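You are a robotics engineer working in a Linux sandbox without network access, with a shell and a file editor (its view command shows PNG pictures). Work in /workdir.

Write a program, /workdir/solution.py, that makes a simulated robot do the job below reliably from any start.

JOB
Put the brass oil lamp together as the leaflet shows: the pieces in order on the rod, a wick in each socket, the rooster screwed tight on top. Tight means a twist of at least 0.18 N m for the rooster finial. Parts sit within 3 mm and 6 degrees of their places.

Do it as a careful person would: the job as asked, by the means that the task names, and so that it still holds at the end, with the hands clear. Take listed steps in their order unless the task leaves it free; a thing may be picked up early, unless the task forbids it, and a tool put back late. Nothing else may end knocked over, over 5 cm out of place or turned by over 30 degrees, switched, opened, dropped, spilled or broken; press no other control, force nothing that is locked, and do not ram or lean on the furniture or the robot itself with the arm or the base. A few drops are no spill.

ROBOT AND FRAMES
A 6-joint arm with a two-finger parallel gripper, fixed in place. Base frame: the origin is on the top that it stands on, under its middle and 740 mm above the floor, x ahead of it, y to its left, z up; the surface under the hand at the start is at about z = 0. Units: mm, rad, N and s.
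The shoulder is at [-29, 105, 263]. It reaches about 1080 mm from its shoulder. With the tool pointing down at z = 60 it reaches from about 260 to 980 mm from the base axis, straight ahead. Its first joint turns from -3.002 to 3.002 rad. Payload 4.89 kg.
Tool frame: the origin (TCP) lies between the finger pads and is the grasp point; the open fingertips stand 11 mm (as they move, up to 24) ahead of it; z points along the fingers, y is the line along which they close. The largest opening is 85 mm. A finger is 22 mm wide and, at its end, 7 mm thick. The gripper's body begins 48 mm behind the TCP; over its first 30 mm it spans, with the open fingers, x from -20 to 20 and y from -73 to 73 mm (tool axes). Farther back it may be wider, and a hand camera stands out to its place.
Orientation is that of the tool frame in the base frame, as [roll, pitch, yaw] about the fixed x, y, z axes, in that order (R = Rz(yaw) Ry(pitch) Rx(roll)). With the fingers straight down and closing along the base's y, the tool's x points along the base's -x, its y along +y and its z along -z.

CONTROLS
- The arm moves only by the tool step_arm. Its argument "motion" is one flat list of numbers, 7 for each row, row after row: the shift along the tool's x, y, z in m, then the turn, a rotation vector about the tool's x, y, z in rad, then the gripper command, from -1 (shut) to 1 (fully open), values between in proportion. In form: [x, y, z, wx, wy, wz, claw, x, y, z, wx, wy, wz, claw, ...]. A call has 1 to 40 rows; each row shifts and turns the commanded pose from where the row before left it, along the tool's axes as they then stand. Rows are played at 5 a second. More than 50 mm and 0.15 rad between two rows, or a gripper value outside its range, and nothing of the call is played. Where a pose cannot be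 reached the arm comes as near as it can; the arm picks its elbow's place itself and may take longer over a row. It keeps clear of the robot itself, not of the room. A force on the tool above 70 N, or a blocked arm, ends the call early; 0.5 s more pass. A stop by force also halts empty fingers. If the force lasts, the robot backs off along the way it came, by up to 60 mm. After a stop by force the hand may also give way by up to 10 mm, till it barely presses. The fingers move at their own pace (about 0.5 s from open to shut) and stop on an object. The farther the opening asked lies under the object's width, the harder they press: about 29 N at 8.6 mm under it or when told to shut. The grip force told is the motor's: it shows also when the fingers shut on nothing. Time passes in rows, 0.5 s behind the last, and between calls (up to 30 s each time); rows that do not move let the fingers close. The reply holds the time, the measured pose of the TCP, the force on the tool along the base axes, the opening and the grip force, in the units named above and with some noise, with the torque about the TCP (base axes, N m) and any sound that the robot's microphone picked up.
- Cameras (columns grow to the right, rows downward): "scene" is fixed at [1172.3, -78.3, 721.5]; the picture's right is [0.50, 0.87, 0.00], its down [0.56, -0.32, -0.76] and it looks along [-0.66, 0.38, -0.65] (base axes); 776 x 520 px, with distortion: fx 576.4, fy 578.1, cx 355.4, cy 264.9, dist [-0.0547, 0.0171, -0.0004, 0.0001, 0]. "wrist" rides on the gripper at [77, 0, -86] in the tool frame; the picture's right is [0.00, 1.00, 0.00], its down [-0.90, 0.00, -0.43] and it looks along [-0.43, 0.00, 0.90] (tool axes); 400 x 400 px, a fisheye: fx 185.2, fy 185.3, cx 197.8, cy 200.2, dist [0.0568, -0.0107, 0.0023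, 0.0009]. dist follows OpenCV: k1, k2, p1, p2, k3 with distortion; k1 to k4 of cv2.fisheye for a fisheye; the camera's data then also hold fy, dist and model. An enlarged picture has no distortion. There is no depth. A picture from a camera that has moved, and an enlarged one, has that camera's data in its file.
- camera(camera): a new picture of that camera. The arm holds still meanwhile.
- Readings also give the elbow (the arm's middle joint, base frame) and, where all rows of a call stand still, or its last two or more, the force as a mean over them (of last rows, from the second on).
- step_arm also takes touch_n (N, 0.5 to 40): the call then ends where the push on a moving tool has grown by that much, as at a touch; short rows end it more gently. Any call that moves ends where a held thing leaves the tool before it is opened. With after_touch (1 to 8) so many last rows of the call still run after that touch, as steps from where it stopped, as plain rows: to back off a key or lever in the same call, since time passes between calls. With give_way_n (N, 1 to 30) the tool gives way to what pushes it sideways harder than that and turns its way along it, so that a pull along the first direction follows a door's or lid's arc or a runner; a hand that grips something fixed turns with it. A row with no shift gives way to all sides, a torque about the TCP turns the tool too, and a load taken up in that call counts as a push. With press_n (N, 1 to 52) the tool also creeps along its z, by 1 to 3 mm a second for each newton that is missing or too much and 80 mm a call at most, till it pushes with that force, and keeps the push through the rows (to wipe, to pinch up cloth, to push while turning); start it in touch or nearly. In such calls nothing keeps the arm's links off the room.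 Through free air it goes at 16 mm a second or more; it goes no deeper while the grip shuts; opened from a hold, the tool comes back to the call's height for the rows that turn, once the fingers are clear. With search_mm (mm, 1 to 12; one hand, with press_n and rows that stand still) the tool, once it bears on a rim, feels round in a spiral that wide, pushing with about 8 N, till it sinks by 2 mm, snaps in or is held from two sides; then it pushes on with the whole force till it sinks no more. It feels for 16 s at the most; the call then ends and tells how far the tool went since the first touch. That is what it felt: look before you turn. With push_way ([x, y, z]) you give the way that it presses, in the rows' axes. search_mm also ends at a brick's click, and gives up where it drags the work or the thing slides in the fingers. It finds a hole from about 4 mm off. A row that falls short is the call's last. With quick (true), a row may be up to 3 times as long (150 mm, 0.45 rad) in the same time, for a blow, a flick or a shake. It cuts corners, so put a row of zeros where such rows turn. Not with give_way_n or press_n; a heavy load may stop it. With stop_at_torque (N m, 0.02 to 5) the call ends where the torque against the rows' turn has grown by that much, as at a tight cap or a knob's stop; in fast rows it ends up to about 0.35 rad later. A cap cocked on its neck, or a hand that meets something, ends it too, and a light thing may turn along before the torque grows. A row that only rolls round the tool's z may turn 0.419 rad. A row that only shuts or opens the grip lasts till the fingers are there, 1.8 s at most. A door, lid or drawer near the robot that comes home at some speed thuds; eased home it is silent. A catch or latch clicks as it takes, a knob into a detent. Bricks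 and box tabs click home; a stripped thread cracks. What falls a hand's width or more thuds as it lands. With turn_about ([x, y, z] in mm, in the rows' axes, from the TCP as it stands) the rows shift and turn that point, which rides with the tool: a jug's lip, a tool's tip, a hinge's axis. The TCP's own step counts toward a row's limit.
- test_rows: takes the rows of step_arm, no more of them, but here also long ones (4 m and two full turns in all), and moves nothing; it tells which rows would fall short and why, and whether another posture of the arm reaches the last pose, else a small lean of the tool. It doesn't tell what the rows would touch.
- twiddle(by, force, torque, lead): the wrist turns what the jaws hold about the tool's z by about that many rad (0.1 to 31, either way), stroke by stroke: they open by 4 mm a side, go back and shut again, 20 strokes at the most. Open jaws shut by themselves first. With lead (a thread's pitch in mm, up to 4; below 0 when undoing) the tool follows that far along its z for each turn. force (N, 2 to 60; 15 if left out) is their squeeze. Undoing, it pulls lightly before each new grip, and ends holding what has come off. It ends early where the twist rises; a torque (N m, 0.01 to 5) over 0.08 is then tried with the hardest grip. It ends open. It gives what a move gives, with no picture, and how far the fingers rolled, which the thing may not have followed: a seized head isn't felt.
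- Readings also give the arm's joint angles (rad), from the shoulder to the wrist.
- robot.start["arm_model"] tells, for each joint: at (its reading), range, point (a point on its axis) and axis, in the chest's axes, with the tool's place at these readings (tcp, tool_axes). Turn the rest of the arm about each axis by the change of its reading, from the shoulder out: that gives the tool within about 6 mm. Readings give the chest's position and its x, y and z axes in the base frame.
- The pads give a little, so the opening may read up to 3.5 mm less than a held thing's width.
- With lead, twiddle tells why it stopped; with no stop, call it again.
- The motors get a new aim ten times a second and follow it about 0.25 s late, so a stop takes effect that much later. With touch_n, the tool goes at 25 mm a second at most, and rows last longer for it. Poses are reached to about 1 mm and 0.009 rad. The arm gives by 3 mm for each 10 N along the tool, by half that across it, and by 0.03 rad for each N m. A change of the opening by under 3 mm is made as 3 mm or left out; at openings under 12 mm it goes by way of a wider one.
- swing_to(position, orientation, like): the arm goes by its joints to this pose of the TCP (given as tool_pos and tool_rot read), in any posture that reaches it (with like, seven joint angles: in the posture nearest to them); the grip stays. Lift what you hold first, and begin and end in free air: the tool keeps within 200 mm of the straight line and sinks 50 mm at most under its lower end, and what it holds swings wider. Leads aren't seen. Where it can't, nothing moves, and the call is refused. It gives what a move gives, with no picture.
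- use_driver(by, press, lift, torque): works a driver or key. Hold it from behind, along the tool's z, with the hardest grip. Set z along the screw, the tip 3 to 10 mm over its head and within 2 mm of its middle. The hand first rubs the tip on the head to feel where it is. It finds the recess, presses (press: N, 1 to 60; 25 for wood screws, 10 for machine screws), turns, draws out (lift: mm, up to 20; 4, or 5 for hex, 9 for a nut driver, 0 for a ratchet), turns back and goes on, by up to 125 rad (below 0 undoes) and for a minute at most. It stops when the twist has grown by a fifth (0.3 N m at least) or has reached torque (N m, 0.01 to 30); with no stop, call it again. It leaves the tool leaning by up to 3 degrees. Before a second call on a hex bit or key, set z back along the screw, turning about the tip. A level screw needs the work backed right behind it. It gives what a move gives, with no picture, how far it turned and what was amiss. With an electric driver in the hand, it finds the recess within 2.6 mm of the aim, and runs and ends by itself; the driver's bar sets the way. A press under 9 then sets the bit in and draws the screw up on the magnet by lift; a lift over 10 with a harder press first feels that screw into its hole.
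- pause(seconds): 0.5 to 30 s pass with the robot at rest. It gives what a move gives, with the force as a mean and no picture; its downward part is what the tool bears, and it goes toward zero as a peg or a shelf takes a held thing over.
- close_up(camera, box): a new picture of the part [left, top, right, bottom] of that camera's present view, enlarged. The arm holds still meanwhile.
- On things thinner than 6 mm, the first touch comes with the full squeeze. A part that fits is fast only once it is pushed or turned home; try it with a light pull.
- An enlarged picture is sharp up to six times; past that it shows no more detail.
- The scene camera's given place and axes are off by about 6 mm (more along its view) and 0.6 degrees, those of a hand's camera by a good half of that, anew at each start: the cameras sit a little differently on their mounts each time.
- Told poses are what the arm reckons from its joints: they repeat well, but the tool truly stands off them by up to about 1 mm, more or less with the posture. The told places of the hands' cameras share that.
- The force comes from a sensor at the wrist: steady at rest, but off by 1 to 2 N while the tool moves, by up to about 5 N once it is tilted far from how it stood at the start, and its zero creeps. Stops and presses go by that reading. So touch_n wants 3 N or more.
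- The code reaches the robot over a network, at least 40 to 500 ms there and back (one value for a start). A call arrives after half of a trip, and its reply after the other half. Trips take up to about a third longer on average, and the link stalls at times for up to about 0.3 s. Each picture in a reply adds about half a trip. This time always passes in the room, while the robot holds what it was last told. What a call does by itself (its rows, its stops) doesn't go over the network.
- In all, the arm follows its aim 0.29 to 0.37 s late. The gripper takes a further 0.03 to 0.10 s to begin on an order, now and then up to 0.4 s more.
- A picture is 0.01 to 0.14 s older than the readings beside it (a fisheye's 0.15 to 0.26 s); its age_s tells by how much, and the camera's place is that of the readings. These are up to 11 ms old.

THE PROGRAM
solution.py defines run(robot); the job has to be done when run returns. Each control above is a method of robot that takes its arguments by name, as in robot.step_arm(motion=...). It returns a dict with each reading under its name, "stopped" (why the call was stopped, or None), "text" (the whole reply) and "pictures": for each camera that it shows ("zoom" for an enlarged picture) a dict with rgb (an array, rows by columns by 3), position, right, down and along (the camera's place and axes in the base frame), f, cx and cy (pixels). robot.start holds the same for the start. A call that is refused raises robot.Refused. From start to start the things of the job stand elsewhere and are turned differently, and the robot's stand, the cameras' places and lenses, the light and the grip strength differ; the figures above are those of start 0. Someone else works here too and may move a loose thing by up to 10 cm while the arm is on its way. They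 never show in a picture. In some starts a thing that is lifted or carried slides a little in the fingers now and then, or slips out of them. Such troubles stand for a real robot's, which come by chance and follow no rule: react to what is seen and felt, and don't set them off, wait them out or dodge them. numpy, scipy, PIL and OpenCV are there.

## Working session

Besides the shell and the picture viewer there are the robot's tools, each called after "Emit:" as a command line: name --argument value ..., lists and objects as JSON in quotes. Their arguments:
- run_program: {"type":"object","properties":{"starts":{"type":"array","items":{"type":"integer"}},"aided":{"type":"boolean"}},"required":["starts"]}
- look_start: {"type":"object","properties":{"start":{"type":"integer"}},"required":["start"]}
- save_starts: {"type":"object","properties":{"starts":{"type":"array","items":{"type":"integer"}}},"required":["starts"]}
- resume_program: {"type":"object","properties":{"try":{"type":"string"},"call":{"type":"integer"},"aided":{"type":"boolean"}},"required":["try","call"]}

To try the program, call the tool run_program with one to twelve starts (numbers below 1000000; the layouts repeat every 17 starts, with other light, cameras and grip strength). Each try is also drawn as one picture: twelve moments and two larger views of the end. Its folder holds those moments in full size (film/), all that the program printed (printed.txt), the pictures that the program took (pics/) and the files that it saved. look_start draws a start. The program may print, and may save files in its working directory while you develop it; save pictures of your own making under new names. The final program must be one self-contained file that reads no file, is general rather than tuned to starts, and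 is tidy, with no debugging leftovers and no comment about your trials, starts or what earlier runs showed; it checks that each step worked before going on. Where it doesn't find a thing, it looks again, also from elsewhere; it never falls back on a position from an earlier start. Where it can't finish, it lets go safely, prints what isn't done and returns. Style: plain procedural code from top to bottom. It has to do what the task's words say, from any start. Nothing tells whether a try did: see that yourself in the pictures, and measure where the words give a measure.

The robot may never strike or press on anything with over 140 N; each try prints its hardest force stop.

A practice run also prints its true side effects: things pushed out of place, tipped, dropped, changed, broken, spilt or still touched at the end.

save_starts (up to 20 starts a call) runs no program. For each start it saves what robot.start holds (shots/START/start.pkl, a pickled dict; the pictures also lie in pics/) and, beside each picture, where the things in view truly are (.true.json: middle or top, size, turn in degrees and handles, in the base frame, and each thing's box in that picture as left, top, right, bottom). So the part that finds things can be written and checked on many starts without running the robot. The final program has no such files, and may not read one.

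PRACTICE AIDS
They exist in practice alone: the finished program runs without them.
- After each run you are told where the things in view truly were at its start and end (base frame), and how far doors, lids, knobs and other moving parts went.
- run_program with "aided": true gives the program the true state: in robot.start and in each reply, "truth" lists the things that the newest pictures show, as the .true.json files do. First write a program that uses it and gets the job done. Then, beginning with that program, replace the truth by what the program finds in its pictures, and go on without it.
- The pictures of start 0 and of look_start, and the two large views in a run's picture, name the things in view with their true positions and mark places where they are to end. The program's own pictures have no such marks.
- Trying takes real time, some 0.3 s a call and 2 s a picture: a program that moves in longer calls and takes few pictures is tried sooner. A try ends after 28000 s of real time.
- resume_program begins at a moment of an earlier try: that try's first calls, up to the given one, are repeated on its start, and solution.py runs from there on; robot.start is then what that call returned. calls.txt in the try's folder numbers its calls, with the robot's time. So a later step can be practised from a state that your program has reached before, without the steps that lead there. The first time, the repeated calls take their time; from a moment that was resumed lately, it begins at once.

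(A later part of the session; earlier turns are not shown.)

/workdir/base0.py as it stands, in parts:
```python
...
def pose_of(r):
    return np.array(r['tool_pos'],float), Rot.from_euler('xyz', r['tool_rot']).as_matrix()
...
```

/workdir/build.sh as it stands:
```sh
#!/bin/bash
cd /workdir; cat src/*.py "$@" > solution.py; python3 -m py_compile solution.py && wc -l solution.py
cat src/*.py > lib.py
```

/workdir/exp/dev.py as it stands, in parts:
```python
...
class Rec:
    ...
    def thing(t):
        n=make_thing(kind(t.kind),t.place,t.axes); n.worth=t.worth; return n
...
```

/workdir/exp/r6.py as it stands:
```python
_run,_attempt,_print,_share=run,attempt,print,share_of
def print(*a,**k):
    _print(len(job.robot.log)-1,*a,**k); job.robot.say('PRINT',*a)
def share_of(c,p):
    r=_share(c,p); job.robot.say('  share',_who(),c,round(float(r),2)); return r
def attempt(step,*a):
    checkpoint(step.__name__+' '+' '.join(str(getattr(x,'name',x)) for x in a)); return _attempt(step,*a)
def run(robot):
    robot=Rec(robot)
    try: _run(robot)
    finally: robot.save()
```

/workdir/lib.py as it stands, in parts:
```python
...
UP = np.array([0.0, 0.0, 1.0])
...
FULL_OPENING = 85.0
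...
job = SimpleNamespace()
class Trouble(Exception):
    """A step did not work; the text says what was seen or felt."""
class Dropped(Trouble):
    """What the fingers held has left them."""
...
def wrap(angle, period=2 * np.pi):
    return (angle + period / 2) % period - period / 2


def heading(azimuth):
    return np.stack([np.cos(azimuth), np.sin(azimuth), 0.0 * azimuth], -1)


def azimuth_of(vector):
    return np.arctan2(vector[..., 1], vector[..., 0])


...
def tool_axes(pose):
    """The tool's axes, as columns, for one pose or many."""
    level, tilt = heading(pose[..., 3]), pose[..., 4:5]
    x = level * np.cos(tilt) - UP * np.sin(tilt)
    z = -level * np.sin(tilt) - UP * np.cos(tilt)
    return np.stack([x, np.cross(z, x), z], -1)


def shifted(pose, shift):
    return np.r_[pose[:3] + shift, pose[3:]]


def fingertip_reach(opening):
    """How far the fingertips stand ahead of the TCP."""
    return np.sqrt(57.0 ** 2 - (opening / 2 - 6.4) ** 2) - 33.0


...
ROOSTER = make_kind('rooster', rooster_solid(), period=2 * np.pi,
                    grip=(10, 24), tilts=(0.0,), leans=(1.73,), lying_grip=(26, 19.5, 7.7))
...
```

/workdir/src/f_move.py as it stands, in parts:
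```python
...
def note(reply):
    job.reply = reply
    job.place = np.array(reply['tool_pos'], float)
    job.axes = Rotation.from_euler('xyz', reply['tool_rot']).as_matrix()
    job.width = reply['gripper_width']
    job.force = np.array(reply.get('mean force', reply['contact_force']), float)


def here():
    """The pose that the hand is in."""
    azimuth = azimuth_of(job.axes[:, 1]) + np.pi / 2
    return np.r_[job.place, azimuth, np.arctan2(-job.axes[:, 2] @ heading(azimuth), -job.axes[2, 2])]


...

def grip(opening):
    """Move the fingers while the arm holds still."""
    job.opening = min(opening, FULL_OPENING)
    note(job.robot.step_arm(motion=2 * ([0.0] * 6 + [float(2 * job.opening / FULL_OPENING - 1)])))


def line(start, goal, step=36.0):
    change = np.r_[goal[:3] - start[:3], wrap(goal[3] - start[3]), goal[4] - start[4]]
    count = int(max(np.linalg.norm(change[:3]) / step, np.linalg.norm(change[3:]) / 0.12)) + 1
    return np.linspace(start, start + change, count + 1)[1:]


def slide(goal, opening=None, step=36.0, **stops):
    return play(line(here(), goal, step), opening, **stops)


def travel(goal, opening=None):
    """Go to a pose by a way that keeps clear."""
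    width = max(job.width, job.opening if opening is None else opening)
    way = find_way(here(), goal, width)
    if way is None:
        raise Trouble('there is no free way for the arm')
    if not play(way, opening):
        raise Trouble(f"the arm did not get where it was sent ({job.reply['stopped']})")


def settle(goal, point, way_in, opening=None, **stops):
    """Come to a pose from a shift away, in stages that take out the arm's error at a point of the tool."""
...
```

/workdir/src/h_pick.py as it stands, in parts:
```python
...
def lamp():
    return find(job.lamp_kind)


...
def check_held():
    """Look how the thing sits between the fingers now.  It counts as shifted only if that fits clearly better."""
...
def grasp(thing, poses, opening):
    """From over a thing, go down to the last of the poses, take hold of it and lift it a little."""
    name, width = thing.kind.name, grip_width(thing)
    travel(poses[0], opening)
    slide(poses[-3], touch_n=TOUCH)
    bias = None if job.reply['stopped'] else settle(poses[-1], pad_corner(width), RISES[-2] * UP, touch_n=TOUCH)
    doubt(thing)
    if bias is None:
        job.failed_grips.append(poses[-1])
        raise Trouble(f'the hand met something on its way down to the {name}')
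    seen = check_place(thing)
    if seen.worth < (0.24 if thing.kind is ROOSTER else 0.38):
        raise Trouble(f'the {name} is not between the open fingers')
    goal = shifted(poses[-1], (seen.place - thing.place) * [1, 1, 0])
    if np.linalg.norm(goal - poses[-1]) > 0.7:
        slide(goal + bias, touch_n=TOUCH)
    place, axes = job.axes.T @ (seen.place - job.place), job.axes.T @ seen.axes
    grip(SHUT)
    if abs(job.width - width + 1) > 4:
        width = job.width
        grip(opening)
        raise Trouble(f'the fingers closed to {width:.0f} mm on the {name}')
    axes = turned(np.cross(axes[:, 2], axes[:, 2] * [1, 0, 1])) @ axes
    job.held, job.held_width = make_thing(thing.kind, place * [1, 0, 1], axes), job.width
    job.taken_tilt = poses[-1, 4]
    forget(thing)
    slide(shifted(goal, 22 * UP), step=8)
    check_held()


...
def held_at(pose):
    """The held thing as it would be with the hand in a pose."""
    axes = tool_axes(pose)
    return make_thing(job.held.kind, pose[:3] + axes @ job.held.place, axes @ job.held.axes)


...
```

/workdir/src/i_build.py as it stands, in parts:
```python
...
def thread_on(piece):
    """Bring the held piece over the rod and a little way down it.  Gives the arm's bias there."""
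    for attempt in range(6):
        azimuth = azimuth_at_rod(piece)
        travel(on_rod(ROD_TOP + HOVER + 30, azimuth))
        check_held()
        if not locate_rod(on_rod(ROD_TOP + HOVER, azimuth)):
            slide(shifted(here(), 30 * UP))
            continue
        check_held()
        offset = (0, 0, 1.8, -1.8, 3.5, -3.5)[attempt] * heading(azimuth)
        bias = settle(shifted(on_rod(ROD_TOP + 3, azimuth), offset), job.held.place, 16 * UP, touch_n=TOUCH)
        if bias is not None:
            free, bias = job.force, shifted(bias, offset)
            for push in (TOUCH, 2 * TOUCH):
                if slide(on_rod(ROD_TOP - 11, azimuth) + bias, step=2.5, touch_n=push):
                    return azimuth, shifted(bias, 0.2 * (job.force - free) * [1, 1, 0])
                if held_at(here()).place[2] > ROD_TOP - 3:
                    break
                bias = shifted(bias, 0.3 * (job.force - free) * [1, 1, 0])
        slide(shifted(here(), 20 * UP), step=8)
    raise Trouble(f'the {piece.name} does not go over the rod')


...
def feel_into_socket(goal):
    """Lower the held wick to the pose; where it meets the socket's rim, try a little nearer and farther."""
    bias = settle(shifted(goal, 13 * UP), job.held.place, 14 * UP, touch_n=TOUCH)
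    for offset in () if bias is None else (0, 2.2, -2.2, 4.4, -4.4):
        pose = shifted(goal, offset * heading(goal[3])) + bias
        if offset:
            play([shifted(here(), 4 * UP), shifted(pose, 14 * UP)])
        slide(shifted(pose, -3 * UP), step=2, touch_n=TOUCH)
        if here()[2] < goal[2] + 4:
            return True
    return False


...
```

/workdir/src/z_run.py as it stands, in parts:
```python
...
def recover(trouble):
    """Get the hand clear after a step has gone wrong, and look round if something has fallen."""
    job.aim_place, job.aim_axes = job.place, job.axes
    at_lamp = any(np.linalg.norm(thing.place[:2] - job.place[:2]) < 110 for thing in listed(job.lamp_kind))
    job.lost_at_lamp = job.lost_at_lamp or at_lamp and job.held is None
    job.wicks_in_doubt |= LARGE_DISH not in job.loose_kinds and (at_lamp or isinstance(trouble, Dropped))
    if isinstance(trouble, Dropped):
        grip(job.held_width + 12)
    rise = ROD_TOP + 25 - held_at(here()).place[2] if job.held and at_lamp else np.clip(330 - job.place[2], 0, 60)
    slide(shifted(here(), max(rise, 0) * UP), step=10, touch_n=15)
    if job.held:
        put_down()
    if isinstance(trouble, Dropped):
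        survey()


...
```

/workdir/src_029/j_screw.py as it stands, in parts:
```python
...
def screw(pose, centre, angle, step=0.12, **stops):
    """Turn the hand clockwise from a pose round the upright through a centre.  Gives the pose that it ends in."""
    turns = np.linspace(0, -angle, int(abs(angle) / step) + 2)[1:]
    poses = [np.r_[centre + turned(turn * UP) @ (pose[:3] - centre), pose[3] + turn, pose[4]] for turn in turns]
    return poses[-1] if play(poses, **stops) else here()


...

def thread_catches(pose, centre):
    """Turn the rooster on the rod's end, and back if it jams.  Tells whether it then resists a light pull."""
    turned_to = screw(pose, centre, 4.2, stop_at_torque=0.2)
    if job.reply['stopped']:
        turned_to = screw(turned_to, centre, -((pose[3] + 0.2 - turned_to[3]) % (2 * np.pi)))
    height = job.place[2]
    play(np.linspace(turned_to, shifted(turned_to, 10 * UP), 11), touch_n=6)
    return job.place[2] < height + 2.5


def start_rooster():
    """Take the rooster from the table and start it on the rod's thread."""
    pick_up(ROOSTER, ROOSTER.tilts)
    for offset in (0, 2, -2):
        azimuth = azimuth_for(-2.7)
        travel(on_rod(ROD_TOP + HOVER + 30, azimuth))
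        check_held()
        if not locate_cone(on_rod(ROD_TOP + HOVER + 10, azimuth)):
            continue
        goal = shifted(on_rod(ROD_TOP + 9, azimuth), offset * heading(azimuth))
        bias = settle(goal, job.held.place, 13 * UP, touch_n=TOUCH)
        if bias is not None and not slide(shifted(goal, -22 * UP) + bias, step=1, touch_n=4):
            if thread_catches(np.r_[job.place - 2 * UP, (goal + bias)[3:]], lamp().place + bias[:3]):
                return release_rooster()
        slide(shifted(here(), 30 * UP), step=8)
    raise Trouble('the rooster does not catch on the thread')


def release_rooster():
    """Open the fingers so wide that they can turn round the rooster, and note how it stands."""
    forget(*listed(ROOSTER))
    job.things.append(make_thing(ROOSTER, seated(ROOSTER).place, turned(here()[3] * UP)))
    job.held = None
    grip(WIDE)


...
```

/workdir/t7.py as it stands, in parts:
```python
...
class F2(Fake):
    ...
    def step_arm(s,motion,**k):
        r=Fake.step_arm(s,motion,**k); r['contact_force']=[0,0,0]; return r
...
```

View /workdir/v/a.png

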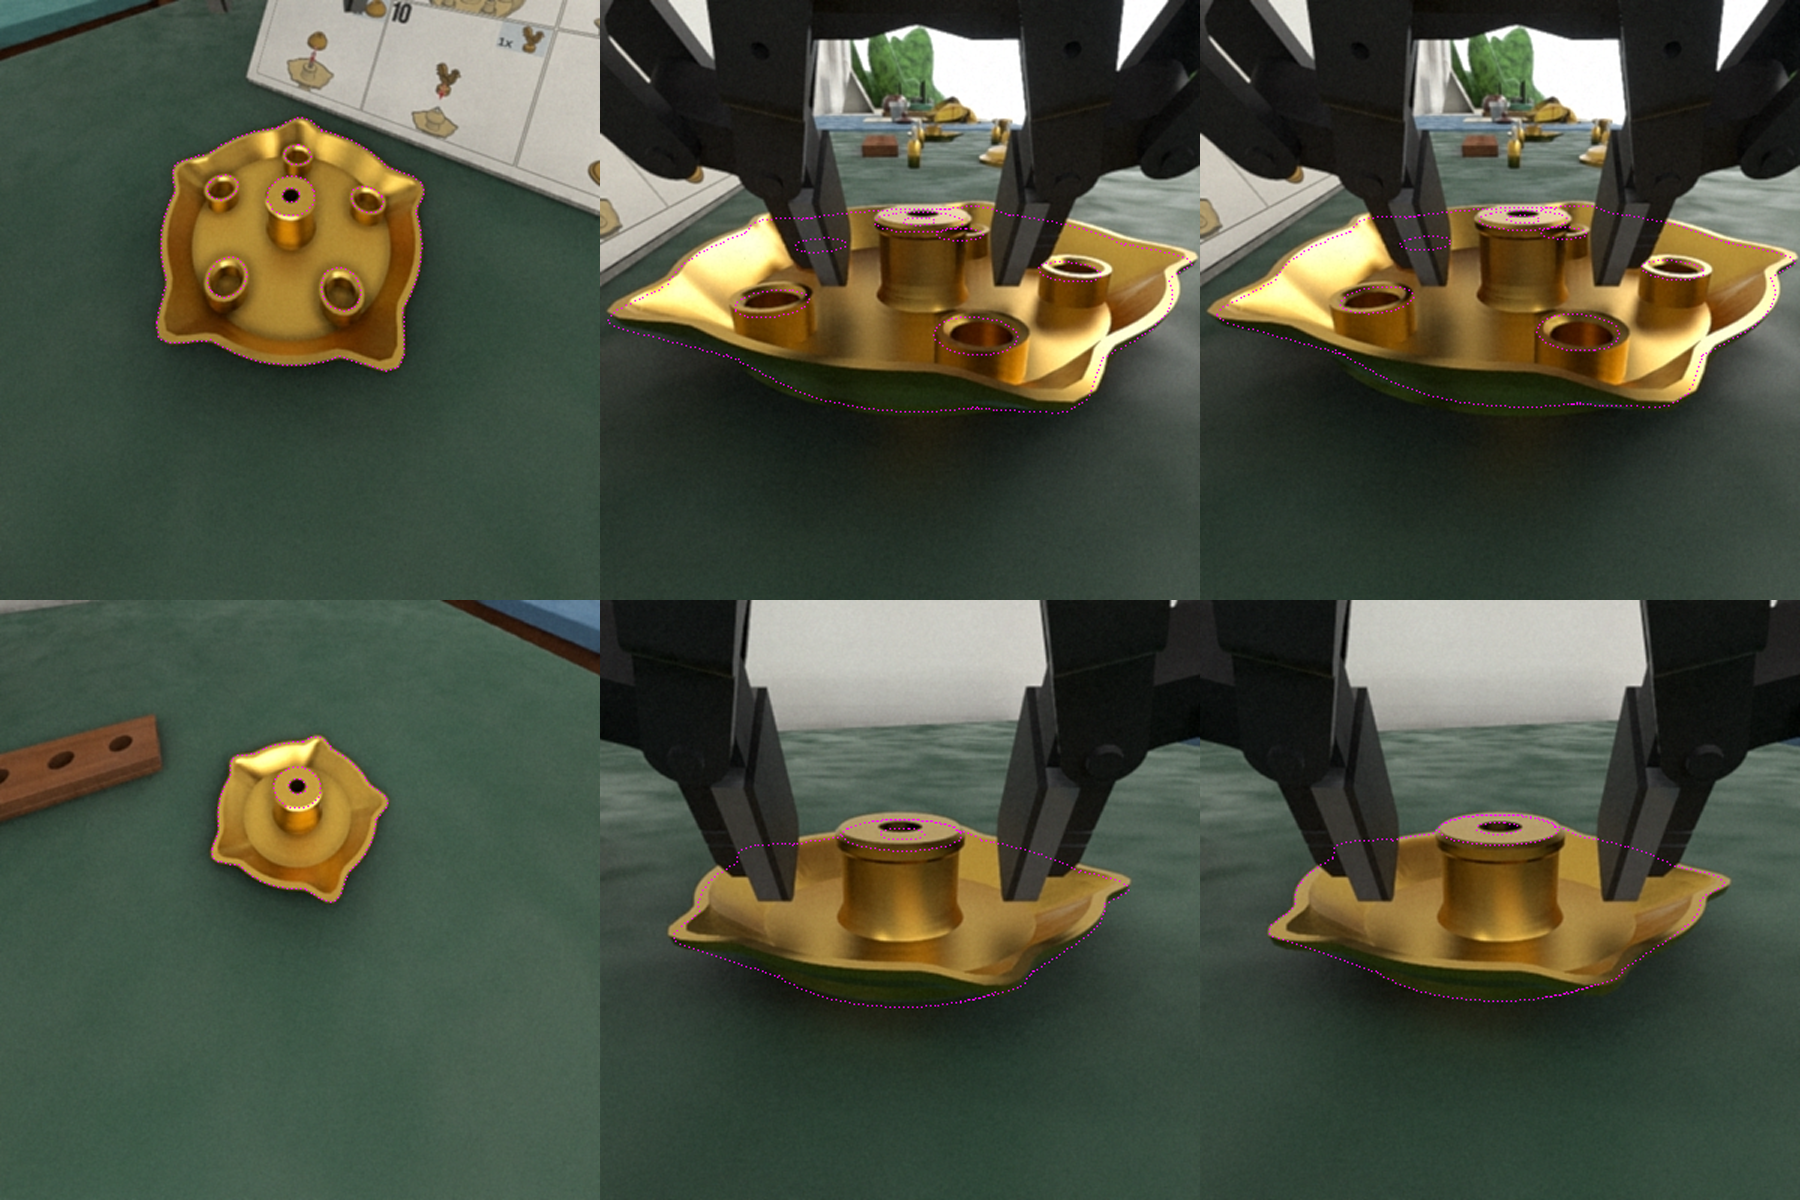

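```bash
cd /workdir && rm -rf src_031 && cp -r src src_031 && python3 - <<'E'
import re
def sub(f,a,b,n=1):
    s=open('src/'+f).read(); assert s.count(a)>=1,(f,a); 
    if n==1: assert s.count(a)==1,(f,a,s.count(a))
    open('src/'+f,'w').write(s.replace(a,b))
s=open('src/f_move.py').read()
i=s.index('def here():'); j=s.index('def grip(opening):')
s=s[:i]+'''def pose_of(place, axes):
    azimuth = azimuth_of(axes[:, 1]) + np.pi / 2
    return np.r_[place, azimuth, np.arctan2(-axes[:, 2] @ heading(azimuth), -axes[2, 2])]


def here():
    """The pose that the hand is in."""
    return pose_of(job.place, job.axes)


def aimed():
    """The pose that the hand was last told to go to; the next row counts from it."""
    return pose_of(job.aim_place, job.aim_axes)


def difference(start, goal):
    return np.r_[goal[:3] - start[:3], wrap(goal[3] - start[3]), goal[4] - start[4]]


def send(poses, stops):
    """Make one call with a row for each pose, and keep track of the aim.  Tells whether it ran to its end."""
    start, place, axes, rows = aimed(), job.aim_place, job.aim_axes, []
    for pose in poses:
        turn = Rotation.from_matrix(axes.T @ tool_axes(pose)).as_rotvec()
        rows += [*(axes.T @ (pose[:3] - place) / 1000), *turn, 2 * job.opening / FULL_OPENING - 1]
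        place, axes = pose[:3], tool_axes(pose)
    note(job.robot.step_arm(motion=[float(value) for value in rows], **stops))
    if "row's line" in (job.reply['stopped'] or ''):
        way = difference(start, poses[-1])
        stop = start + way * ((job.place - start[:3]) @ way[:3]) / max(way[:3] @ way[:3], 1.0)
        place, axes = stop[:3], tool_axes(stop)
    elif job.reply['stopped']:
        place, axes = job.place, job.axes
    astray = np.linalg.norm(job.place - place) > 12 or Rotation.from_matrix(job.axes.T @ axes).magnitude() > 0.06
    job.aim_place, job.aim_axes = (job.place, job.axes) if astray else (place, axes)
    return not (job.reply['stopped'] or astray)


def play(poses, opening=None, rest=2, **stops):
    """Run the hand through the poses and rest for some rows.  Tells whether it got to the last pose."""
    job.opening = job.opening if opening is None else opening
    poses = np.vstack([poses, np.tile(poses[-1], (rest, 1))])
    for first in range(0, len(poses), 40):
        arrived = send(poses[first:first + 40], stops)
        if job.held and job.width < job.held_width - 5:
            name, job.held = job.held.kind.name, None
            job.may_lie.add(name)
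            raise Dropped(f'the {name} has slipped out of the fingers')
        if not arrived:
            return False
    return True


'''+s[j:]
i=s.index('def line(start'); j=s.index('def travel(goal')
s=s[:i]+'''def slide(goal, opening=None, step=36.0, **stops):
    """Go straight to a pose."""
    way = difference(aimed(), goal)
    count = int(max(np.linalg.norm(way[:3]) / step, np.linalg.norm(way[3:]) / 0.12)) + 1
    return play(np.linspace(aimed(), aimed() + way, count + 1)[1:], opening, **stops)


def move_by(shift, **how):
    return slide(shifted(aimed(), shift), **how)


'''+s[j:]
s=s.replace('''        raise Trouble(f"the arm did not get where it was sent ({job.reply['stopped']})")
''','''        raise Trouble(f"the arm did not get where it was sent ({job.reply['stopped']})")
    if np.linalg.norm(job.place - job.aim_place) > 3:
        job.aim_place = job.place
''')
open('src/f_move.py','w').write(s)
for f in ['h_pick.py','i_build.py','j_screw.py','z_run.py']:
    s=open('src/'+f).read()
    s2=re.sub(r'slide\(shifted\(here\(\), ((?:[^()]|\((?:[^()]|\([^()]*\))*\))*)\)',r'move_by(\1',s)
    open('src/'+f,'w').write(s2)
sub('h_pick.py',"if seen.worth < (0.24 if thing.kind is ROOSTER else 0.38):","if seen.worth < 0.25:")
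sub('h_pick.py',"    slide(shifted(goal, 22 * UP), step=8)\n","    move_by(22 * UP, step=8)\n")
sub('i_build.py',"play([shifted(here(), 4 * UP), shifted(pose, 14 * UP)])","play([shifted(aimed(), 4 * UP), shifted(pose, 14 * UP)])")
sub('j_screw.py','''def thread_catches(pose, centre):
    """Turn the rooster on the rod's end, and back if it jams.  Tells whether it then resists a light pull."""
''','''def thread_catches():
    """Turn the rooster on the rod's end, and back if it jams.  Tells whether it then resists a light pull."""
    pose = shifted(aimed(), -2 * UP)
    centre = held_at(pose).place
''')
sub('j_screw.py','''        turned_to = screw(turned_to, centre, -((pose[3] + 0.2 - turned_to[3]) % (2 * np.pi)))
    height = job.place[2]
    play(np.linspace(turned_to, shifted(turned_to, 10 * UP), 11), touch_n=6)
''','''        screw(turned_to, centre, -((pose[3] + 0.2 - turned_to[3]) % (2 * np.pi)))
    height = job.place[2]
    move_by(10 * UP, step=1, touch_n=6)
''')
sub('j_screw.py','''        if bias is not None and not slide(shifted(goal, -22 * UP) + bias, step=1, touch_n=4):
            if thread_catches(np.r_[job.place - 2 * UP, (goal + bias)[3:]], lamp().place + bias[:3]):
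                return release_rooster()
''','''        if bias is not None and not slide(shifted(goal, -22 * UP) + bias, step=1, touch_n=4) and thread_catches():
            return release_rooster()
''')
sub('j_screw.py','''        check_held()
        if not locate_cone''','''        check_held()
        if job.held.place[2] > ROOSTER.grip[1] + fingertip_reach(job.width) + 8:
            raise Trouble('the rooster has slid down between the fingers')
        if not locate_cone''')
sub('z_run.py',"    job.aim_place, job.aim_axes = job.place, job.axes\n    at_lamp","    at_lamp")
E
diff -r src_031 src | grep -E '^[<>]' | grep -E "move_by|slide\(shifted\(here" ; grep -n "here()" src/*.py
```

```text
> def move_by(shift, **how):
>     move_by(22 * UP, step=8)
<     slide(shifted(here(), -BACK_OFF * job.axes[:, 2]), step=12)
>     move_by(-BACK_OFF * job.axes[:, 2], step=12)
<             slide(shifted(here(), short * heading(azimuth_of(thing.middle - stand.place))), step=8, touch_n=TOUCH)
>             move_by(short * heading(azimuth_of(thing.middle - stand.place)), step=8, touch_n=TOUCH)
<             slide(shifted(here(), 30 * UP))
>             move_by(30 * UP)
<         slide(shifted(here(), 20 * UP), step=8)
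>         move_by(20 * UP, step=8)
<         slide(shifted(here(), 40 * UP), step=8)
>         move_by(40 * UP, step=8)
>     move_by(10 * UP, step=1, touch_n=6)
<         slide(shifted(here(), 30 * UP), step=8)
>         move_by(30 * UP, step=8)
<             return slide(shifted(here(), 70 * UP))
>             return move_by(70 * UP)
<     slide(shifted(here(), max(rise, 0) * UP), step=10, touch_n=15)
>     move_by(max(rise, 0) * UP, step=10, touch_n=15)
src/f_move.py:134:def here():
src/f_move.py:202:    way = find_way(here(), goal, width)
src/f_move.py:218:        bias[4] += stage[4] - here()[4]
src/g_look.py:5:    middles, radii, _ = robot_balls(here()[None], job.width, load_balls())
src/g_look.py:75:    now = here()
src/h_pick.py:23:    tilt = here()[4] if job.held else 0.3
src/h_pick.py:272:    job.things.append(held_at(here()))
src/h_pick.py:278:    thing = held_at(here())
src/i_build.py:176:                if held_at(here()).place[2] > ROD_TOP - 3:
src/i_build.py:185:    if held_at(here()).place[2] > piece.seat + 8:
src/i_build.py:230:        azimuth = here()[3]
src/i_build.py:232:        lifted = held_at(here())
src/i_build.py:274:        if here()[2] < goal[2] + 4:
src/j_screw.py:12:    return poses[-1] if play(poses, **stops) else here()
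src/j_screw.py:63:    job.things.append(make_thing(ROOSTER, seated(ROOSTER).place, turned(here()[3] * UP)))
src/z_run.py:22:    slide(np.r_[job.place[:2], 400, here()[3:]])
src/z_run.py:41:    rise = ROD_TOP + 25 - held_at(here()).place[2] if job.held and at_lamp else np.clip(330 - job.place[2], 0, 60)
```

```bash
cd /workdir && ./build.sh exp/dev.py exp/r6.py
```

```text
1844 solution.py
```

Emit:
run_program --starts '[1005,1008,1009,1012,1018,1002,1030,1033,1021,1031]' --aided true

```text
start 1005: the program ran to its end; ended at 1085 s after 466 calls; force stops 0; side effects: none; picture: runs/032_start1005/film.png
truly, at the start (base frame, mm): oil lamp foot middle [460.0, 349.0, 119.0], turned -17.0 degrees; tall baluster middle [563.0, 102.0, 24.0], turned 107.0 degrees; flat lamp collar middle [615.0, 553.0, 7.0], turned 21.0 degrees; large oil dish middle [247.0, 332.0, 14.0], turned 6.0 degrees; ball bead middle [363.0, 79.0, 13.0], turned -50.0 degrees; waisted baluster middle [686.0, 538.0, 16.0], turned 175.0 degrees; small oil dish middle [920.0, 457.0, 12.0], turned 152.0 degrees; cone bead middle [375.0, 150.0, 10.0], turned -72.0 degrees; lamp wick middle [532.0, 514.0, 18.0], turned 144.0 degrees; lamp wick middle [510.0, 156.0, 18.0], turned -160.0 degrees; lamp wick middle [748.0, 318.0, 18.0], turned 165.0 degrees; lamp wick middle [655.0, 482.0, 18.0], turned 31.0 degrees; lamp wick middle [613.0, 107.0, 18.0], turned -63.0 degrees; rooster finial middle [498.0, 215.0, 10.0], turned 74.0 degrees; wick rack middle [750.0, 420.0, 7.0], turned 0.0 degrees
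truly, at the end (base frame, mm): oil lamp foot middle [460.0, 349.0, 119.0], turned -17.0 degrees; tall baluster middle [460.0, 349.0, 64.0], turned 139.0 degrees; large oil dish middle [455.0, 348.0, 114.0], turned -76.0 degrees; ball bead middle [459.0, 349.0, 141.0], turned -91.0 degrees; waisted baluster middle [460.0, 349.0, 170.0], turned 64.0 degrees; small oil dish middle [462.0, 352.0, 197.0], turned 139.0 degrees; cone bead middle [459.0, 349.0, 219.0], turned -63.0 degrees; lamp wick middle [500.0, 334.0, 123.0], turned 121.0 degrees; lamp wick middle [419.0, 339.0, 123.0], turned -46.0 degrees; lamp wick middle [487.0, 383.0, 123.0], turned 15.0 degrees; lamp wick middle [457.0, 307.0, 123.0], turned 35.0 degrees; lamp wick middle [437.0, 386.0, 123.0], turned -131.0 degrees; rooster finial middle [459.0, 350.0, 261.0], turned -59.0 degrees
466 The lamp is assembled and the rooster is tight.

start 1008: the program ran to its end; ended at 1193 s after 469 calls; force stops 0; side effects: none; picture: runs/032_start1008/film.png
truly, at the start (base frame, mm): oil lamp foot middle [258.0, -525.0, 119.0], turned -74.0 degrees; tall baluster middle [231.0, -394.0, 24.0], turned -108.0 degrees; flat lamp collar middle [108.0, -677.0, 7.0], turned -4.0 degrees; large oil dish middle [368.0, -166.0, 14.0], turned 116.0 degrees; ball bead middle [143.0, -299.0, 13.0], turned 17.0 degrees; waisted baluster middle [496.0, -536.0, 16.0], turned -57.0 degrees; small oil dish middle [195.0, -797.0, 12.0], turned 158.0 degrees; cone bead middle [133.0, -361.0, 10.0], turned 154.0 degrees; lamp wick middle [594.0, -708.0, 18.0], turned -71.0 degrees; lamp wick middle [484.0, -700.0, 18.0], turned -23.0 degrees; lamp wick middle [292.0, -691.0, 18.0], turned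 -166.0 degrees; lamp wick middle [493.0, -818.0, 18.0], turned 10.0 degrees; lamp wick middle [389.0, -899.0, 18.0], turned 164.0 degrees; rooster finial middle [45.0, -577.0, 10.0], turned 2.0 degrees; lamp leaflet middle [588.0, -190.0, 133.0], turned -90.0 degrees
truly, at the end (base frame, mm): oil lamp foot middle [258.0, -524.0, 119.0], turned -75.0 degrees; tall baluster middle [258.0, -525.0, 64.0], turned -68.0 degrees; large oil dish middle [257.0, -530.0, 114.0], turned -12.0 degrees; ball bead middle [258.0, -525.0, 141.0], turned 177.0 degrees; waisted baluster middle [258.0, -525.0, 170.0], turned 141.0 degrees; small oil dish middle [261.0, -527.0, 197.0], turned 60.0 degrees; cone bead middle [258.0, -525.0, 219.0], turned -117.0 degrees; lamp wick middle [216.0, -529.0, 123.0], turned 3.0 degrees; lamp wick middle [295.0, -546.0, 123.0], turned -56.0 degrees; lamp wick middle [241.0, -485.0, 123.0], turned -38.0 degrees; lamp wick middle [250.0, -566.0, 123.0], turned -69.0 degrees; rooster finial middle [257.0, -525.0, 261.0], turned 10.0 degrees; lamp leaflet middle [588.0, -190.0, 133.0], turned -90.0 degrees
469 The lamp is assembled and the rooster is tight.

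start 1009: the program ran to its end; ended at 1091 s after 483 calls; force stops 0; side effects: none; picture: runs/032_start1009/film.png
truly, at the start (base frame, mm): oil lamp foot middle [163.0, 554.0, 119.0], turned -33.0 degrees; tall baluster middle [172.0, 385.0, 24.0], turned -82.0 degrees; flat lamp collar middle [314.0, 746.0, 7.0], turned -117.0 degrees; large oil dish middle [-1.0, 363.0, 14.0], turned 39.0 degrees; ball bead middle [241.0, 449.0, 13.0], turned -151.0 degrees; waisted baluster middle [336.0, 662.0, 16.0], turned 35.0 degrees; small oil dish middle [85.0, 887.0, 12.0], turned -44.0 degrees; cone bead middle [368.0, 501.0, 10.0], turned -130.0 degrees; lamp wick middle [266.0, 511.0, 18.0], turned 160.0 degrees; lamp wick middle [118.0, 658.0, 18.0], turned 61.0 degrees; lamp wick middle [-11.0, 532.0, 18.0], turned -79.0 degrees; lamp wick middle [53.0, 650.0, 18.0], turned 156.0 degrees; lamp wick middle [320.0, 905.0, 18.0], turned -165.0 degrees; rooster finial middle [538.0, 724.0, 10.0], turned -79.0 degrees; lamp leaflet middle [-289.0, 466.0, 133.0], turned 50.0 degrees
truly, at the end (base frame, mm): oil lamp foot middle [162.0, 553.0, 119.0], turned -33.0 degrees; tall baluster middle [162.0, 552.0, 64.0], turned -123.0 degrees; large oil dish middle [157.0, 550.0, 114.0], turned -55.0 degrees; ball bead middle [162.0, 553.0, 141.0], turned 158.0 degrees; small oil dish middle [159.0, 555.0, 197.0], turned -126.0 degrees; cone bead middle [162.0, 553.0, 219.0], turned -111.0 degrees; lamp wick middle [175.0, 593.0, 123.0], turned -70.0 degrees; lamp wick middle [128.0, 579.0, 123.0], turned 104.0 degrees; lamp wick middle [175.0, 512.0, 123.0], turned -82.0 degrees; lamp wick middle [204.0, 553.0, 123.0], turned 5.0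 degrees; rooster finial middle [163.0, 552.0, 261.0], turned 159.0 degrees
311 Trouble: the small dish is not between the open fingers.
313 Trouble: the arm did not get where it was sent (None).
483 The lamp is assembled and the rooster is tight.

start 1012: the program ran to its end; ended at 1339 s after 611 calls; force stops 0; side effects: none; picture: runs/032_start1012/film.png
truly, at the start (base frame, mm): oil lamp foot middle [522.0, 368.0, 119.0], turned -168.0 degrees; tall baluster middle [460.0, 176.0, 24.0], turned 72.0 degrees; flat lamp collar middle [693.0, 322.0, 7.0], turned -56.0 degrees; large oil dish middle [256.0, 279.0, 14.0], turned 69.0 degrees; ball bead middle [293.0, 431.0, 13.0], turned 2.0 degrees; waisted baluster middle [701.0, -11.0, 16.0], turned 108.0 degrees; small oil dish middle [831.0, 290.0, 12.0], turned -116.0 degrees; cone bead middle [418.0, 94.0, 10.0], turned 27.0 degrees; lamp wick middle [605.0, 185.0, 18.0], turned 83.0 degrees; lamp wick middle [639.0, 448.0, 18.0], turned -160.0 degrees; lamp wick middle [550.0, 240.0, 18.0], turned -105.0 degrees; lamp wick middle [630.0, 501.0, 18.0], turned 123.0 degrees; lamp wick middle [781.0, 474.0, 18.0], turned 145.0 degrees; rooster finial middle [615.0, 98.0, 10.0], turned 60.0 degrees
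truly, at the end (base frame, mm): oil lamp foot middle [522.0, 368.0, 119.0], turned -168.0 degrees; tall baluster middle [523.0, 368.0, 64.0], turned 17.0 degrees; large oil dish middle [525.0, 373.0, 114.0], turned 149.0 degrees; ball bead middle [523.0, 367.0, 141.0], turned -18.0 degrees; waisted baluster middle [523.0, 368.0, 170.0], turned 152.0 degrees; small oil dish middle [520.0, 366.0, 197.0], turned -68.0 degrees; cone bead middle [522.0, 368.0, 219.0], turned 61.0 degrees; lamp wick middle [526.0, 325.0, 123.0], turned 98.0 degrees; lamp wick middle [545.0, 405.0, 123.0], turned -72.0 degrees; lamp wick middle [564.0, 358.0, 123.0], turned -49.0 degrees; lamp wick middle [494.0, 400.0, 123.0], turned -75.0 degrees; lamp wick middle [483.0, 351.0, 123.0], turned 78.0 degrees; rooster finial middle [523.0, 366.0, 261.0], turned 119.0 degrees
45 Trouble: the tall baluster has slipped out of the fingers.
73 Trouble: the tall baluster has slipped out of the fingers.
159 Trouble: the fingers closed to 0 mm on the large dish.
368 Trouble: the waisted baluster does not sit in the fingers as it should.
419 Trouble: the small dish has slipped out of the fingers.
611 The lamp is assembled and the rooster is tight.

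start 1018: the program ran to its end; ended at 1011 s after 502 calls; force stops 0; side effects: none; picture: runs/032_start1018/film.png
truly, at the start (base frame, mm): oil lamp foot middle [311.0, -459.0, 119.0], turned 91.0 degrees; tall baluster middle [97.0, -395.0, 24.0], turned -8.0 degrees; flat lamp collar middle [246.0, -609.0, 7.0], turned -168.0 degrees; large oil dish middle [337.0, -179.0, 14.0], turned 109.0 degrees; ball bead middle [178.0, -412.0, 13.0], turned -52.0 degrees; waisted baluster middle [443.0, -476.0, 16.0], turned -101.0 degrees; small oil dish middle [279.0, -800.0, 12.0], turned -136.0 degrees; cone bead middle [149.0, -630.0, 10.0], turned -19.0 degrees; lamp wick middle [477.0, -416.0, 18.0], turned 149.0 degrees; lamp wick middle [105.0, -694.0, 18.0], turned 92.0 degrees; lamp wick middle [363.0, -361.0, 18.0], turned 135.0 degrees; lamp wick middle [595.0, -581.0, 18.0], turned 74.0 degrees; lamp wick middle [366.0, -709.0, 18.0], turned -149.0 degrees; rooster finial middle [41.0, -673.0, 10.0], turned -81.0 degrees
truly, at the end (base frame, mm): oil lamp foot middle [312.0, -461.0, 119.0], turned 91.0 degrees; tall baluster middle [312.0, -462.0, 64.0], turned 88.0 degrees; large oil dish middle [311.0, -466.0, 114.0], turned 1.0 degrees; ball bead middle [312.0, -461.0, 141.0], turned 148.0 degrees; waisted baluster middle [312.0, -461.0, 170.0], turned 49.0 degrees; small oil dish middle [310.0, -459.0, 197.0], turned -142.0 degrees; cone bead middle [311.0, -462.0, 219.0], turned 7.0 degrees; lamp wick middle [285.0, -426.0, 123.0], turned -123.0 degrees; lamp wick middle [352.0, -473.0, 123.0], turned 106.0 degrees; lamp wick middle [271.0, -475.0, 123.0], turned -95.0 degrees; lamp wick middle [312.0, -503.0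, 123.0], turned 108.0 degrees; rooster finial middle [313.0, -461.0, 261.0], turned -160.0 degrees; lamp leaflet middle [542.0, -174.0, 133.0], turned -89.0 degrees
502 The lamp is assembled and the rooster is tight.

start 1002: the program ran to its end; ended at 1164 s after 570 calls; force stops 0; side effects: none; picture: runs/032_start1002/film.png
truly, at the start (base frame, mm): oil lamp foot middle [230.0, 580.0, 119.0], turned 46.0 degrees; tall baluster middle [367.0, 461.0, 24.0], turned -143.0 degrees; flat lamp collar middle [467.0, 452.0, 7.0], turned -169.0 degrees; large oil dish middle [16.0, 379.0, 14.0], turned 25.0 degrees; ball bead middle [301.0, 342.0, 13.0], turned -28.0 degrees; waisted baluster middle [112.0, 527.0, 16.0], turned -75.0 degrees; small oil dish middle [255.0, 922.0, 12.0], turned 140.0 degrees; cone bead middle [178.0, 301.0, 10.0], turned 31.0 degrees; lamp wick middle [60.0, 599.0, 18.0], turned 139.0 degrees; lamp wick middle [42.0, 660.0, 18.0], turned 46.0 degrees; lamp wick middle [212.0, 463.0, 18.0], turned 33.0 degrees; lamp wick middle [329.0, 618.0, 18.0], turned -159.0 degrees; lamp wick middle [541.0, 739.0, 18.0], turned -142.0 degrees; rooster finial middle [363.0, 766.0, 10.0], turned 176.0 degrees; wick rack middle [233.0, 757.0, 7.0], turned 45.0 degrees
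truly, at the end (base frame, mm): oil lamp foot middle [229.0, 579.0, 119.0], turned 45.0 degrees; tall baluster middle [229.0, 579.0, 64.0], turned -98.0 degrees; large oil dish middle [234.0, 577.0, 114.0], turned 69.0 degrees; ball bead middle [229.0, 579.0, 141.0], turned -78.0 degrees; waisted baluster middle [229.0, 579.0, 170.0], turned -46.0 degrees; small oil dish middle [232.0, 578.0, 197.0], turned 68.0 degrees; cone bead middle [229.0, 579.0, 219.0], turned 29.0 degrees; lamp wick middle [187.0, 568.0, 123.0], turned 73.0 degrees; lamp wick middle [268.0, 563.0, 123.0], turned 110.0 degrees; lamp wick middle [226.0, 536.0, 123.0], turned 40.0 degrees; lamp wick middle [206.0, 615.0, 123.0], turned -50.0 degrees; lamp wick middle [256.0, 612.0, 123.0], turned 23.0 degrees; rooster finial middle [228.0, 580.0, 261.0], turned -21.0 degrees
460 Trouble: the rooster does not catch on the thread.
570 The lamp is assembled and the rooster is tight.

start 1030: the program ran to its end; ended at 1282 s after 554 calls; force stops 0; side effects: none; picture: runs/032_start1030/film.png
truly, at the start (base frame, mm): oil lamp foot middle [801.0, -205.0, 119.0], turned -68.0 degrees; tall baluster middle [816.0, 64.0, 24.0], turned 178.0 degrees; flat lamp collar middle [1068.0, -28.0, 7.0], turned 75.0 degrees; large oil dish middle [555.0, -91.0, 14.0], turned -21.0 degrees; ball bead middle [626.0, 45.0, 13.0], turned 62.0 degrees; waisted baluster middle [973.0, -166.0, 16.0], turned 107.0 degrees; small oil dish middle [1076.0, -191.0, 12.0], turned 58.0 degrees; cone bead middle [792.0, -72.0, 10.0], turned -112.0 degrees; lamp wick middle [853.0, -45.0, 18.0], turned 161.0 degrees; lamp wick middle [767.0, 26.0, 18.0], turned -120.0 degrees; lamp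 wick middle [811.0, -16.0, 18.0], turned -15.0 degrees; lamp wick middle [908.0, 54.0, 18.0], turned 23.0 degrees; lamp wick middle [933.0, 20.0, 18.0], turned -110.0 degrees; rooster finial middle [895.0, 216.0, 10.0], turned 94.0 degrees; lamp leaflet middle [567.0, 253.0, 133.0], turned -3.0 degrees
truly, at the end (base frame, mm): oil lamp foot middle [774.0, -180.0, 119.0], turned -68.0 degrees; tall baluster middle [774.0, -180.0, 64.0], turned 147.0 degrees; large oil dish middle [771.0, -185.0, 114.0], turned -35.0 degrees; ball bead middle [773.0, -180.0, 141.0], turned 86.0 degrees; waisted baluster middle [773.0, -180.0, 170.0], turned 36.0 degrees; small oil dish middle [776.0, -183.0, 197.0], turned 37.0 degrees; cone bead middle [774.0, -180.0, 219.0], turned -20.0 degrees; lamp wick middle [814.0, -167.0, 123.0], turned 33.0 degrees; lamp wick middle [749.0, -215.0, 123.0], turned -65.0 degrees; lamp wick middle [799.0, -215.0, 123.0], turned 151.0 degrees; lamp wick middle [773.0, -138.0, 123.0], turned -107.0 degrees; rooster finial middle [774.0, -178.0, 261.0], turned -111.0 degrees
554 The lamp is assembled and the rooster is tight.

start 1033: the program ran to its end; ended at 961 s after 497 calls; force stops 0; side effects: none; picture: runs/032_start1033/film.png
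truly, at the start (base frame, mm): oil lamp foot middle [219.0, 493.0, 119.0], turned 112.0 degrees; tall baluster middle [128.0, 243.0, 24.0], turned -159.0 degrees; flat lamp collar middle [333.0, 388.0, 7.0], turned 73.0 degrees; large oil dish middle [-13.0, 420.0, 14.0], turned -129.0 degrees; ball bead middle [309.0, 267.0, 13.0], turned 83.0 degrees; waisted baluster middle [438.0, 485.0, 16.0], turned -135.0 degrees; small oil dish middle [603.0, 670.0, 12.0], turned 96.0 degrees; cone bead middle [-98.0, 310.0, 10.0], turned 79.0 degrees; lamp wick middle [240.0, 798.0, 18.0], turned 161.0 degrees; lamp wick middle [414.0, 714.0, 18.0], turned -24.0 degrees; lamp wick middle [455.0, 430.0, 18.0], turned 142.0 degrees; lamp wick middle [477.0, 790.0, 18.0], turned -179.0 degrees; lamp wick middle [498.0, 498.0, 18.0], turned 80.0 degrees; rooster finial middle [398.0, 601.0, 10.0], turned 172.0 degrees
truly, at the end (base frame, mm): oil lamp foot middle [217.0, 491.0, 119.0], turned 112.0 degrees; tall baluster middle [217.0, 490.0, 64.0], turned 47.0 degrees; large oil dish middle [221.0, 494.0, 114.0], turned 133.0 degrees; ball bead middle [217.0, 491.0, 141.0], turned 16.0 degrees; waisted baluster middle [217.0, 491.0, 170.0], turned 154.0 degrees; small oil dish middle [220.0, 489.0, 197.0], turned 61.0 degrees; cone bead middle [217.0, 491.0, 219.0], turned -110.0 degrees; lamp wick middle [255.0, 469.0, 123.0], turned -177.0 degrees; lamp wick middle [208.0, 448.0, 123.0], turned -3.0 degrees; lamp wick middle [248.0, 519.0, 123.0], turned -98.0 degrees; lamp wick middle [199.0, 529.0, 123.0], turned 51.0 degrees; rooster finial middle [218.0, 490.0, 261.0], turned 149.0 degrees
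295 Trouble: the fingers closed to 0 mm on the waisted baluster.
497 The lamp is assembled and the rooster is tight.

start 1021: the program ran to its end; ended at 1029 s after 490 calls; force stops 0; side effects: none; picture: runs/032_start1021/film.png
truly, at the start (base frame, mm): oil lamp foot middle [572.0, -283.0, 119.0], turned -47.0 degrees; tall baluster middle [406.0, -141.0, 24.0], turned 37.0 degrees; flat lamp collar middle [609.0, -532.0, 7.0], turned -107.0 degrees; large oil dish middle [427.0, 67.0, 14.0], turned -51.0 degrees; ball bead middle [476.0, -98.0, 13.0], turned -118.0 degrees; waisted baluster middle [760.0, -501.0, 16.0], turned 15.0 degrees; small oil dish middle [838.0, -434.0, 12.0], turned -51.0 degrees; cone bead middle [339.0, -56.0, 10.0], turned 103.0 degrees; lamp wick middle [730.0, -437.0, 18.0], turned 126.0 degrees; lamp wick middle [644.0, -166.0, 18.0], turned 22.0 degrees; lamp wick middle [772.0, -320.0, 18.0], turned 160.0 degrees; lamp wick middle [652.0, -340.0, 18.0], turned 55.0 degrees; lamp wick middle [506.0, -443.0, 18.0], turned -73.0 degrees; rooster finial middle [388.0, -359.0, 10.0], turned -62.0 degrees; wick rack middle [792.0, -269.0, 7.0], turned -45.0 degrees
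truly, at the end (base frame, mm): oil lamp foot middle [573.0, -285.0, 119.0], turned -48.0 degrees; tall baluster middle [573.0, -285.0, 64.0], turned 81.0 degrees; large oil dish middle [570.0, -290.0, 114.0], turned -30.0 degrees; ball bead middle [573.0, -285.0, 141.0], turned 150.0 degrees; waisted baluster middle [573.0, -285.0, 170.0], turned -36.0 degrees; small oil dish middle [569.0, -284.0, 197.0], turned -101.0 degrees; cone bead middle [573.0, -285.0, 219.0], turned -120.0 degrees; lamp wick middle [551.0, -322.0, 123.0], turned 175.0 degrees; lamp wick middle [611.0, -268.0, 123.0], turned -43.0 degrees; lamp wick middle [601.0, -317.0, 123.0], turned 64.0 degrees; lamp wick middle [530.0, -276.0, 123.0], turned -86.0 degrees; rooster finial middle [574.0, -284.0, 261.0], turned -141.0 degrees; lamp leaflet middle [635.0, 149.0, 133.0], turned -43.0 degrees
37 Trouble: the tall baluster is not between the open fingers.
490 The lamp is assembled and the rooster is tight.

start 1031: the program ran to its end; ended at 1990 s after 1020 calls; force stops 0; side effects: none; picture: runs/032_start1031/film.png
truly, at the start (base frame, mm): oil lamp foot middle [344.0, 181.0, 119.0], turned -172.0 degrees; tall baluster middle [415.0, 336.0, 24.0], turned 116.0 degrees; flat lamp collar middle [796.0, 126.0, 7.0], turned -65.0 degrees; large oil dish middle [170.0, 371.0, 14.0], turned -54.0 degrees; ball bead middle [311.0, 383.0, 13.0], turned -46.0 degrees; waisted baluster middle [727.0, 542.0, 16.0], turned 147.0 degrees; small oil dish middle [858.0, 308.0, 12.0], turned 92.0 degrees; cone bead middle [569.0, 303.0, 10.0], turned -71.0 degrees; lamp wick middle [706.0, 368.0, 18.0], turned 10.0 degrees; lamp wick middle [726.0, 478.0, 18.0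], turned 101.0 degrees; lamp wick middle [639.0, 67.0, 18.0], turned -82.0 degrees; lamp wick middle [681.0, 276.0, 18.0], turned -151.0 degrees; lamp wick middle [605.0, 256.0, 18.0], turned 175.0 degrees; rooster finial middle [483.0, 141.0, 10.0], turned 75.0 degrees
truly, at the end (base frame, mm): oil lamp foot middle [326.0, 273.0, 119.0], turned -170.0 degrees; tall baluster middle [326.0, 274.0, 64.0], turned 132.0 degrees; large oil dish middle [330.0, 271.0, 114.0], turned 53.0 degrees; ball bead middle [326.0, 274.0, 141.0], turned -48.0 degrees; waisted baluster middle [326.0, 274.0, 170.0], turned -134.0 degrees; small oil dish middle [325.0, 277.0, 197.0], turned -164.0 degrees; cone bead middle [326.0, 274.0, 219.0], turned 172.0 degrees; lamp wick middle [361.0, 248.0, 123.0], turned -118.0 degrees; lamp wick middle [312.0, 234.0, 123.0], turned 99.0 degrees; lamp wick middle [313.0, 315.0, 123.0], turned 176.0 degrees; lamp wick middle [283.0, 275.0, 123.0], turned 160.0 degrees; lamp wick middle [361.0, 298.0, 123.0], turned 87.0 degrees; rooster finial middle [327.0, 272.0, 261.0], turned 118.0 degrees
433 Trouble: the cone bead does not go over the rod.
491 Trouble: the cone bead has slipped out of the fingers.
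572 Trouble: the cone bead does not go over the rod.
658 Trouble: the cone bead does not go over the rod.
744 Trouble: the cone bead does not go over the rod.
830 Trouble: the cone bead does not go over the rod.
832 Trouble: the cone bead has slipped out of the fingers.
1011 Trouble: there is no free way for the arm.
1012 Trouble: there is no free way for the arm.
1013 Trouble: there is no free way for the arm.
1014 Trouble: there is no free way for the arm.
1015 Trouble: there is no free way for the arm.
1016 Trouble: there is no free way for the arm.
1017 Trouble: there is no free way for the arm.
1018 Trouble: there is no free way for the arm.
1020 Not done: see to the wick in socket 4; see to the wick in socket 5; take the hand away.
```

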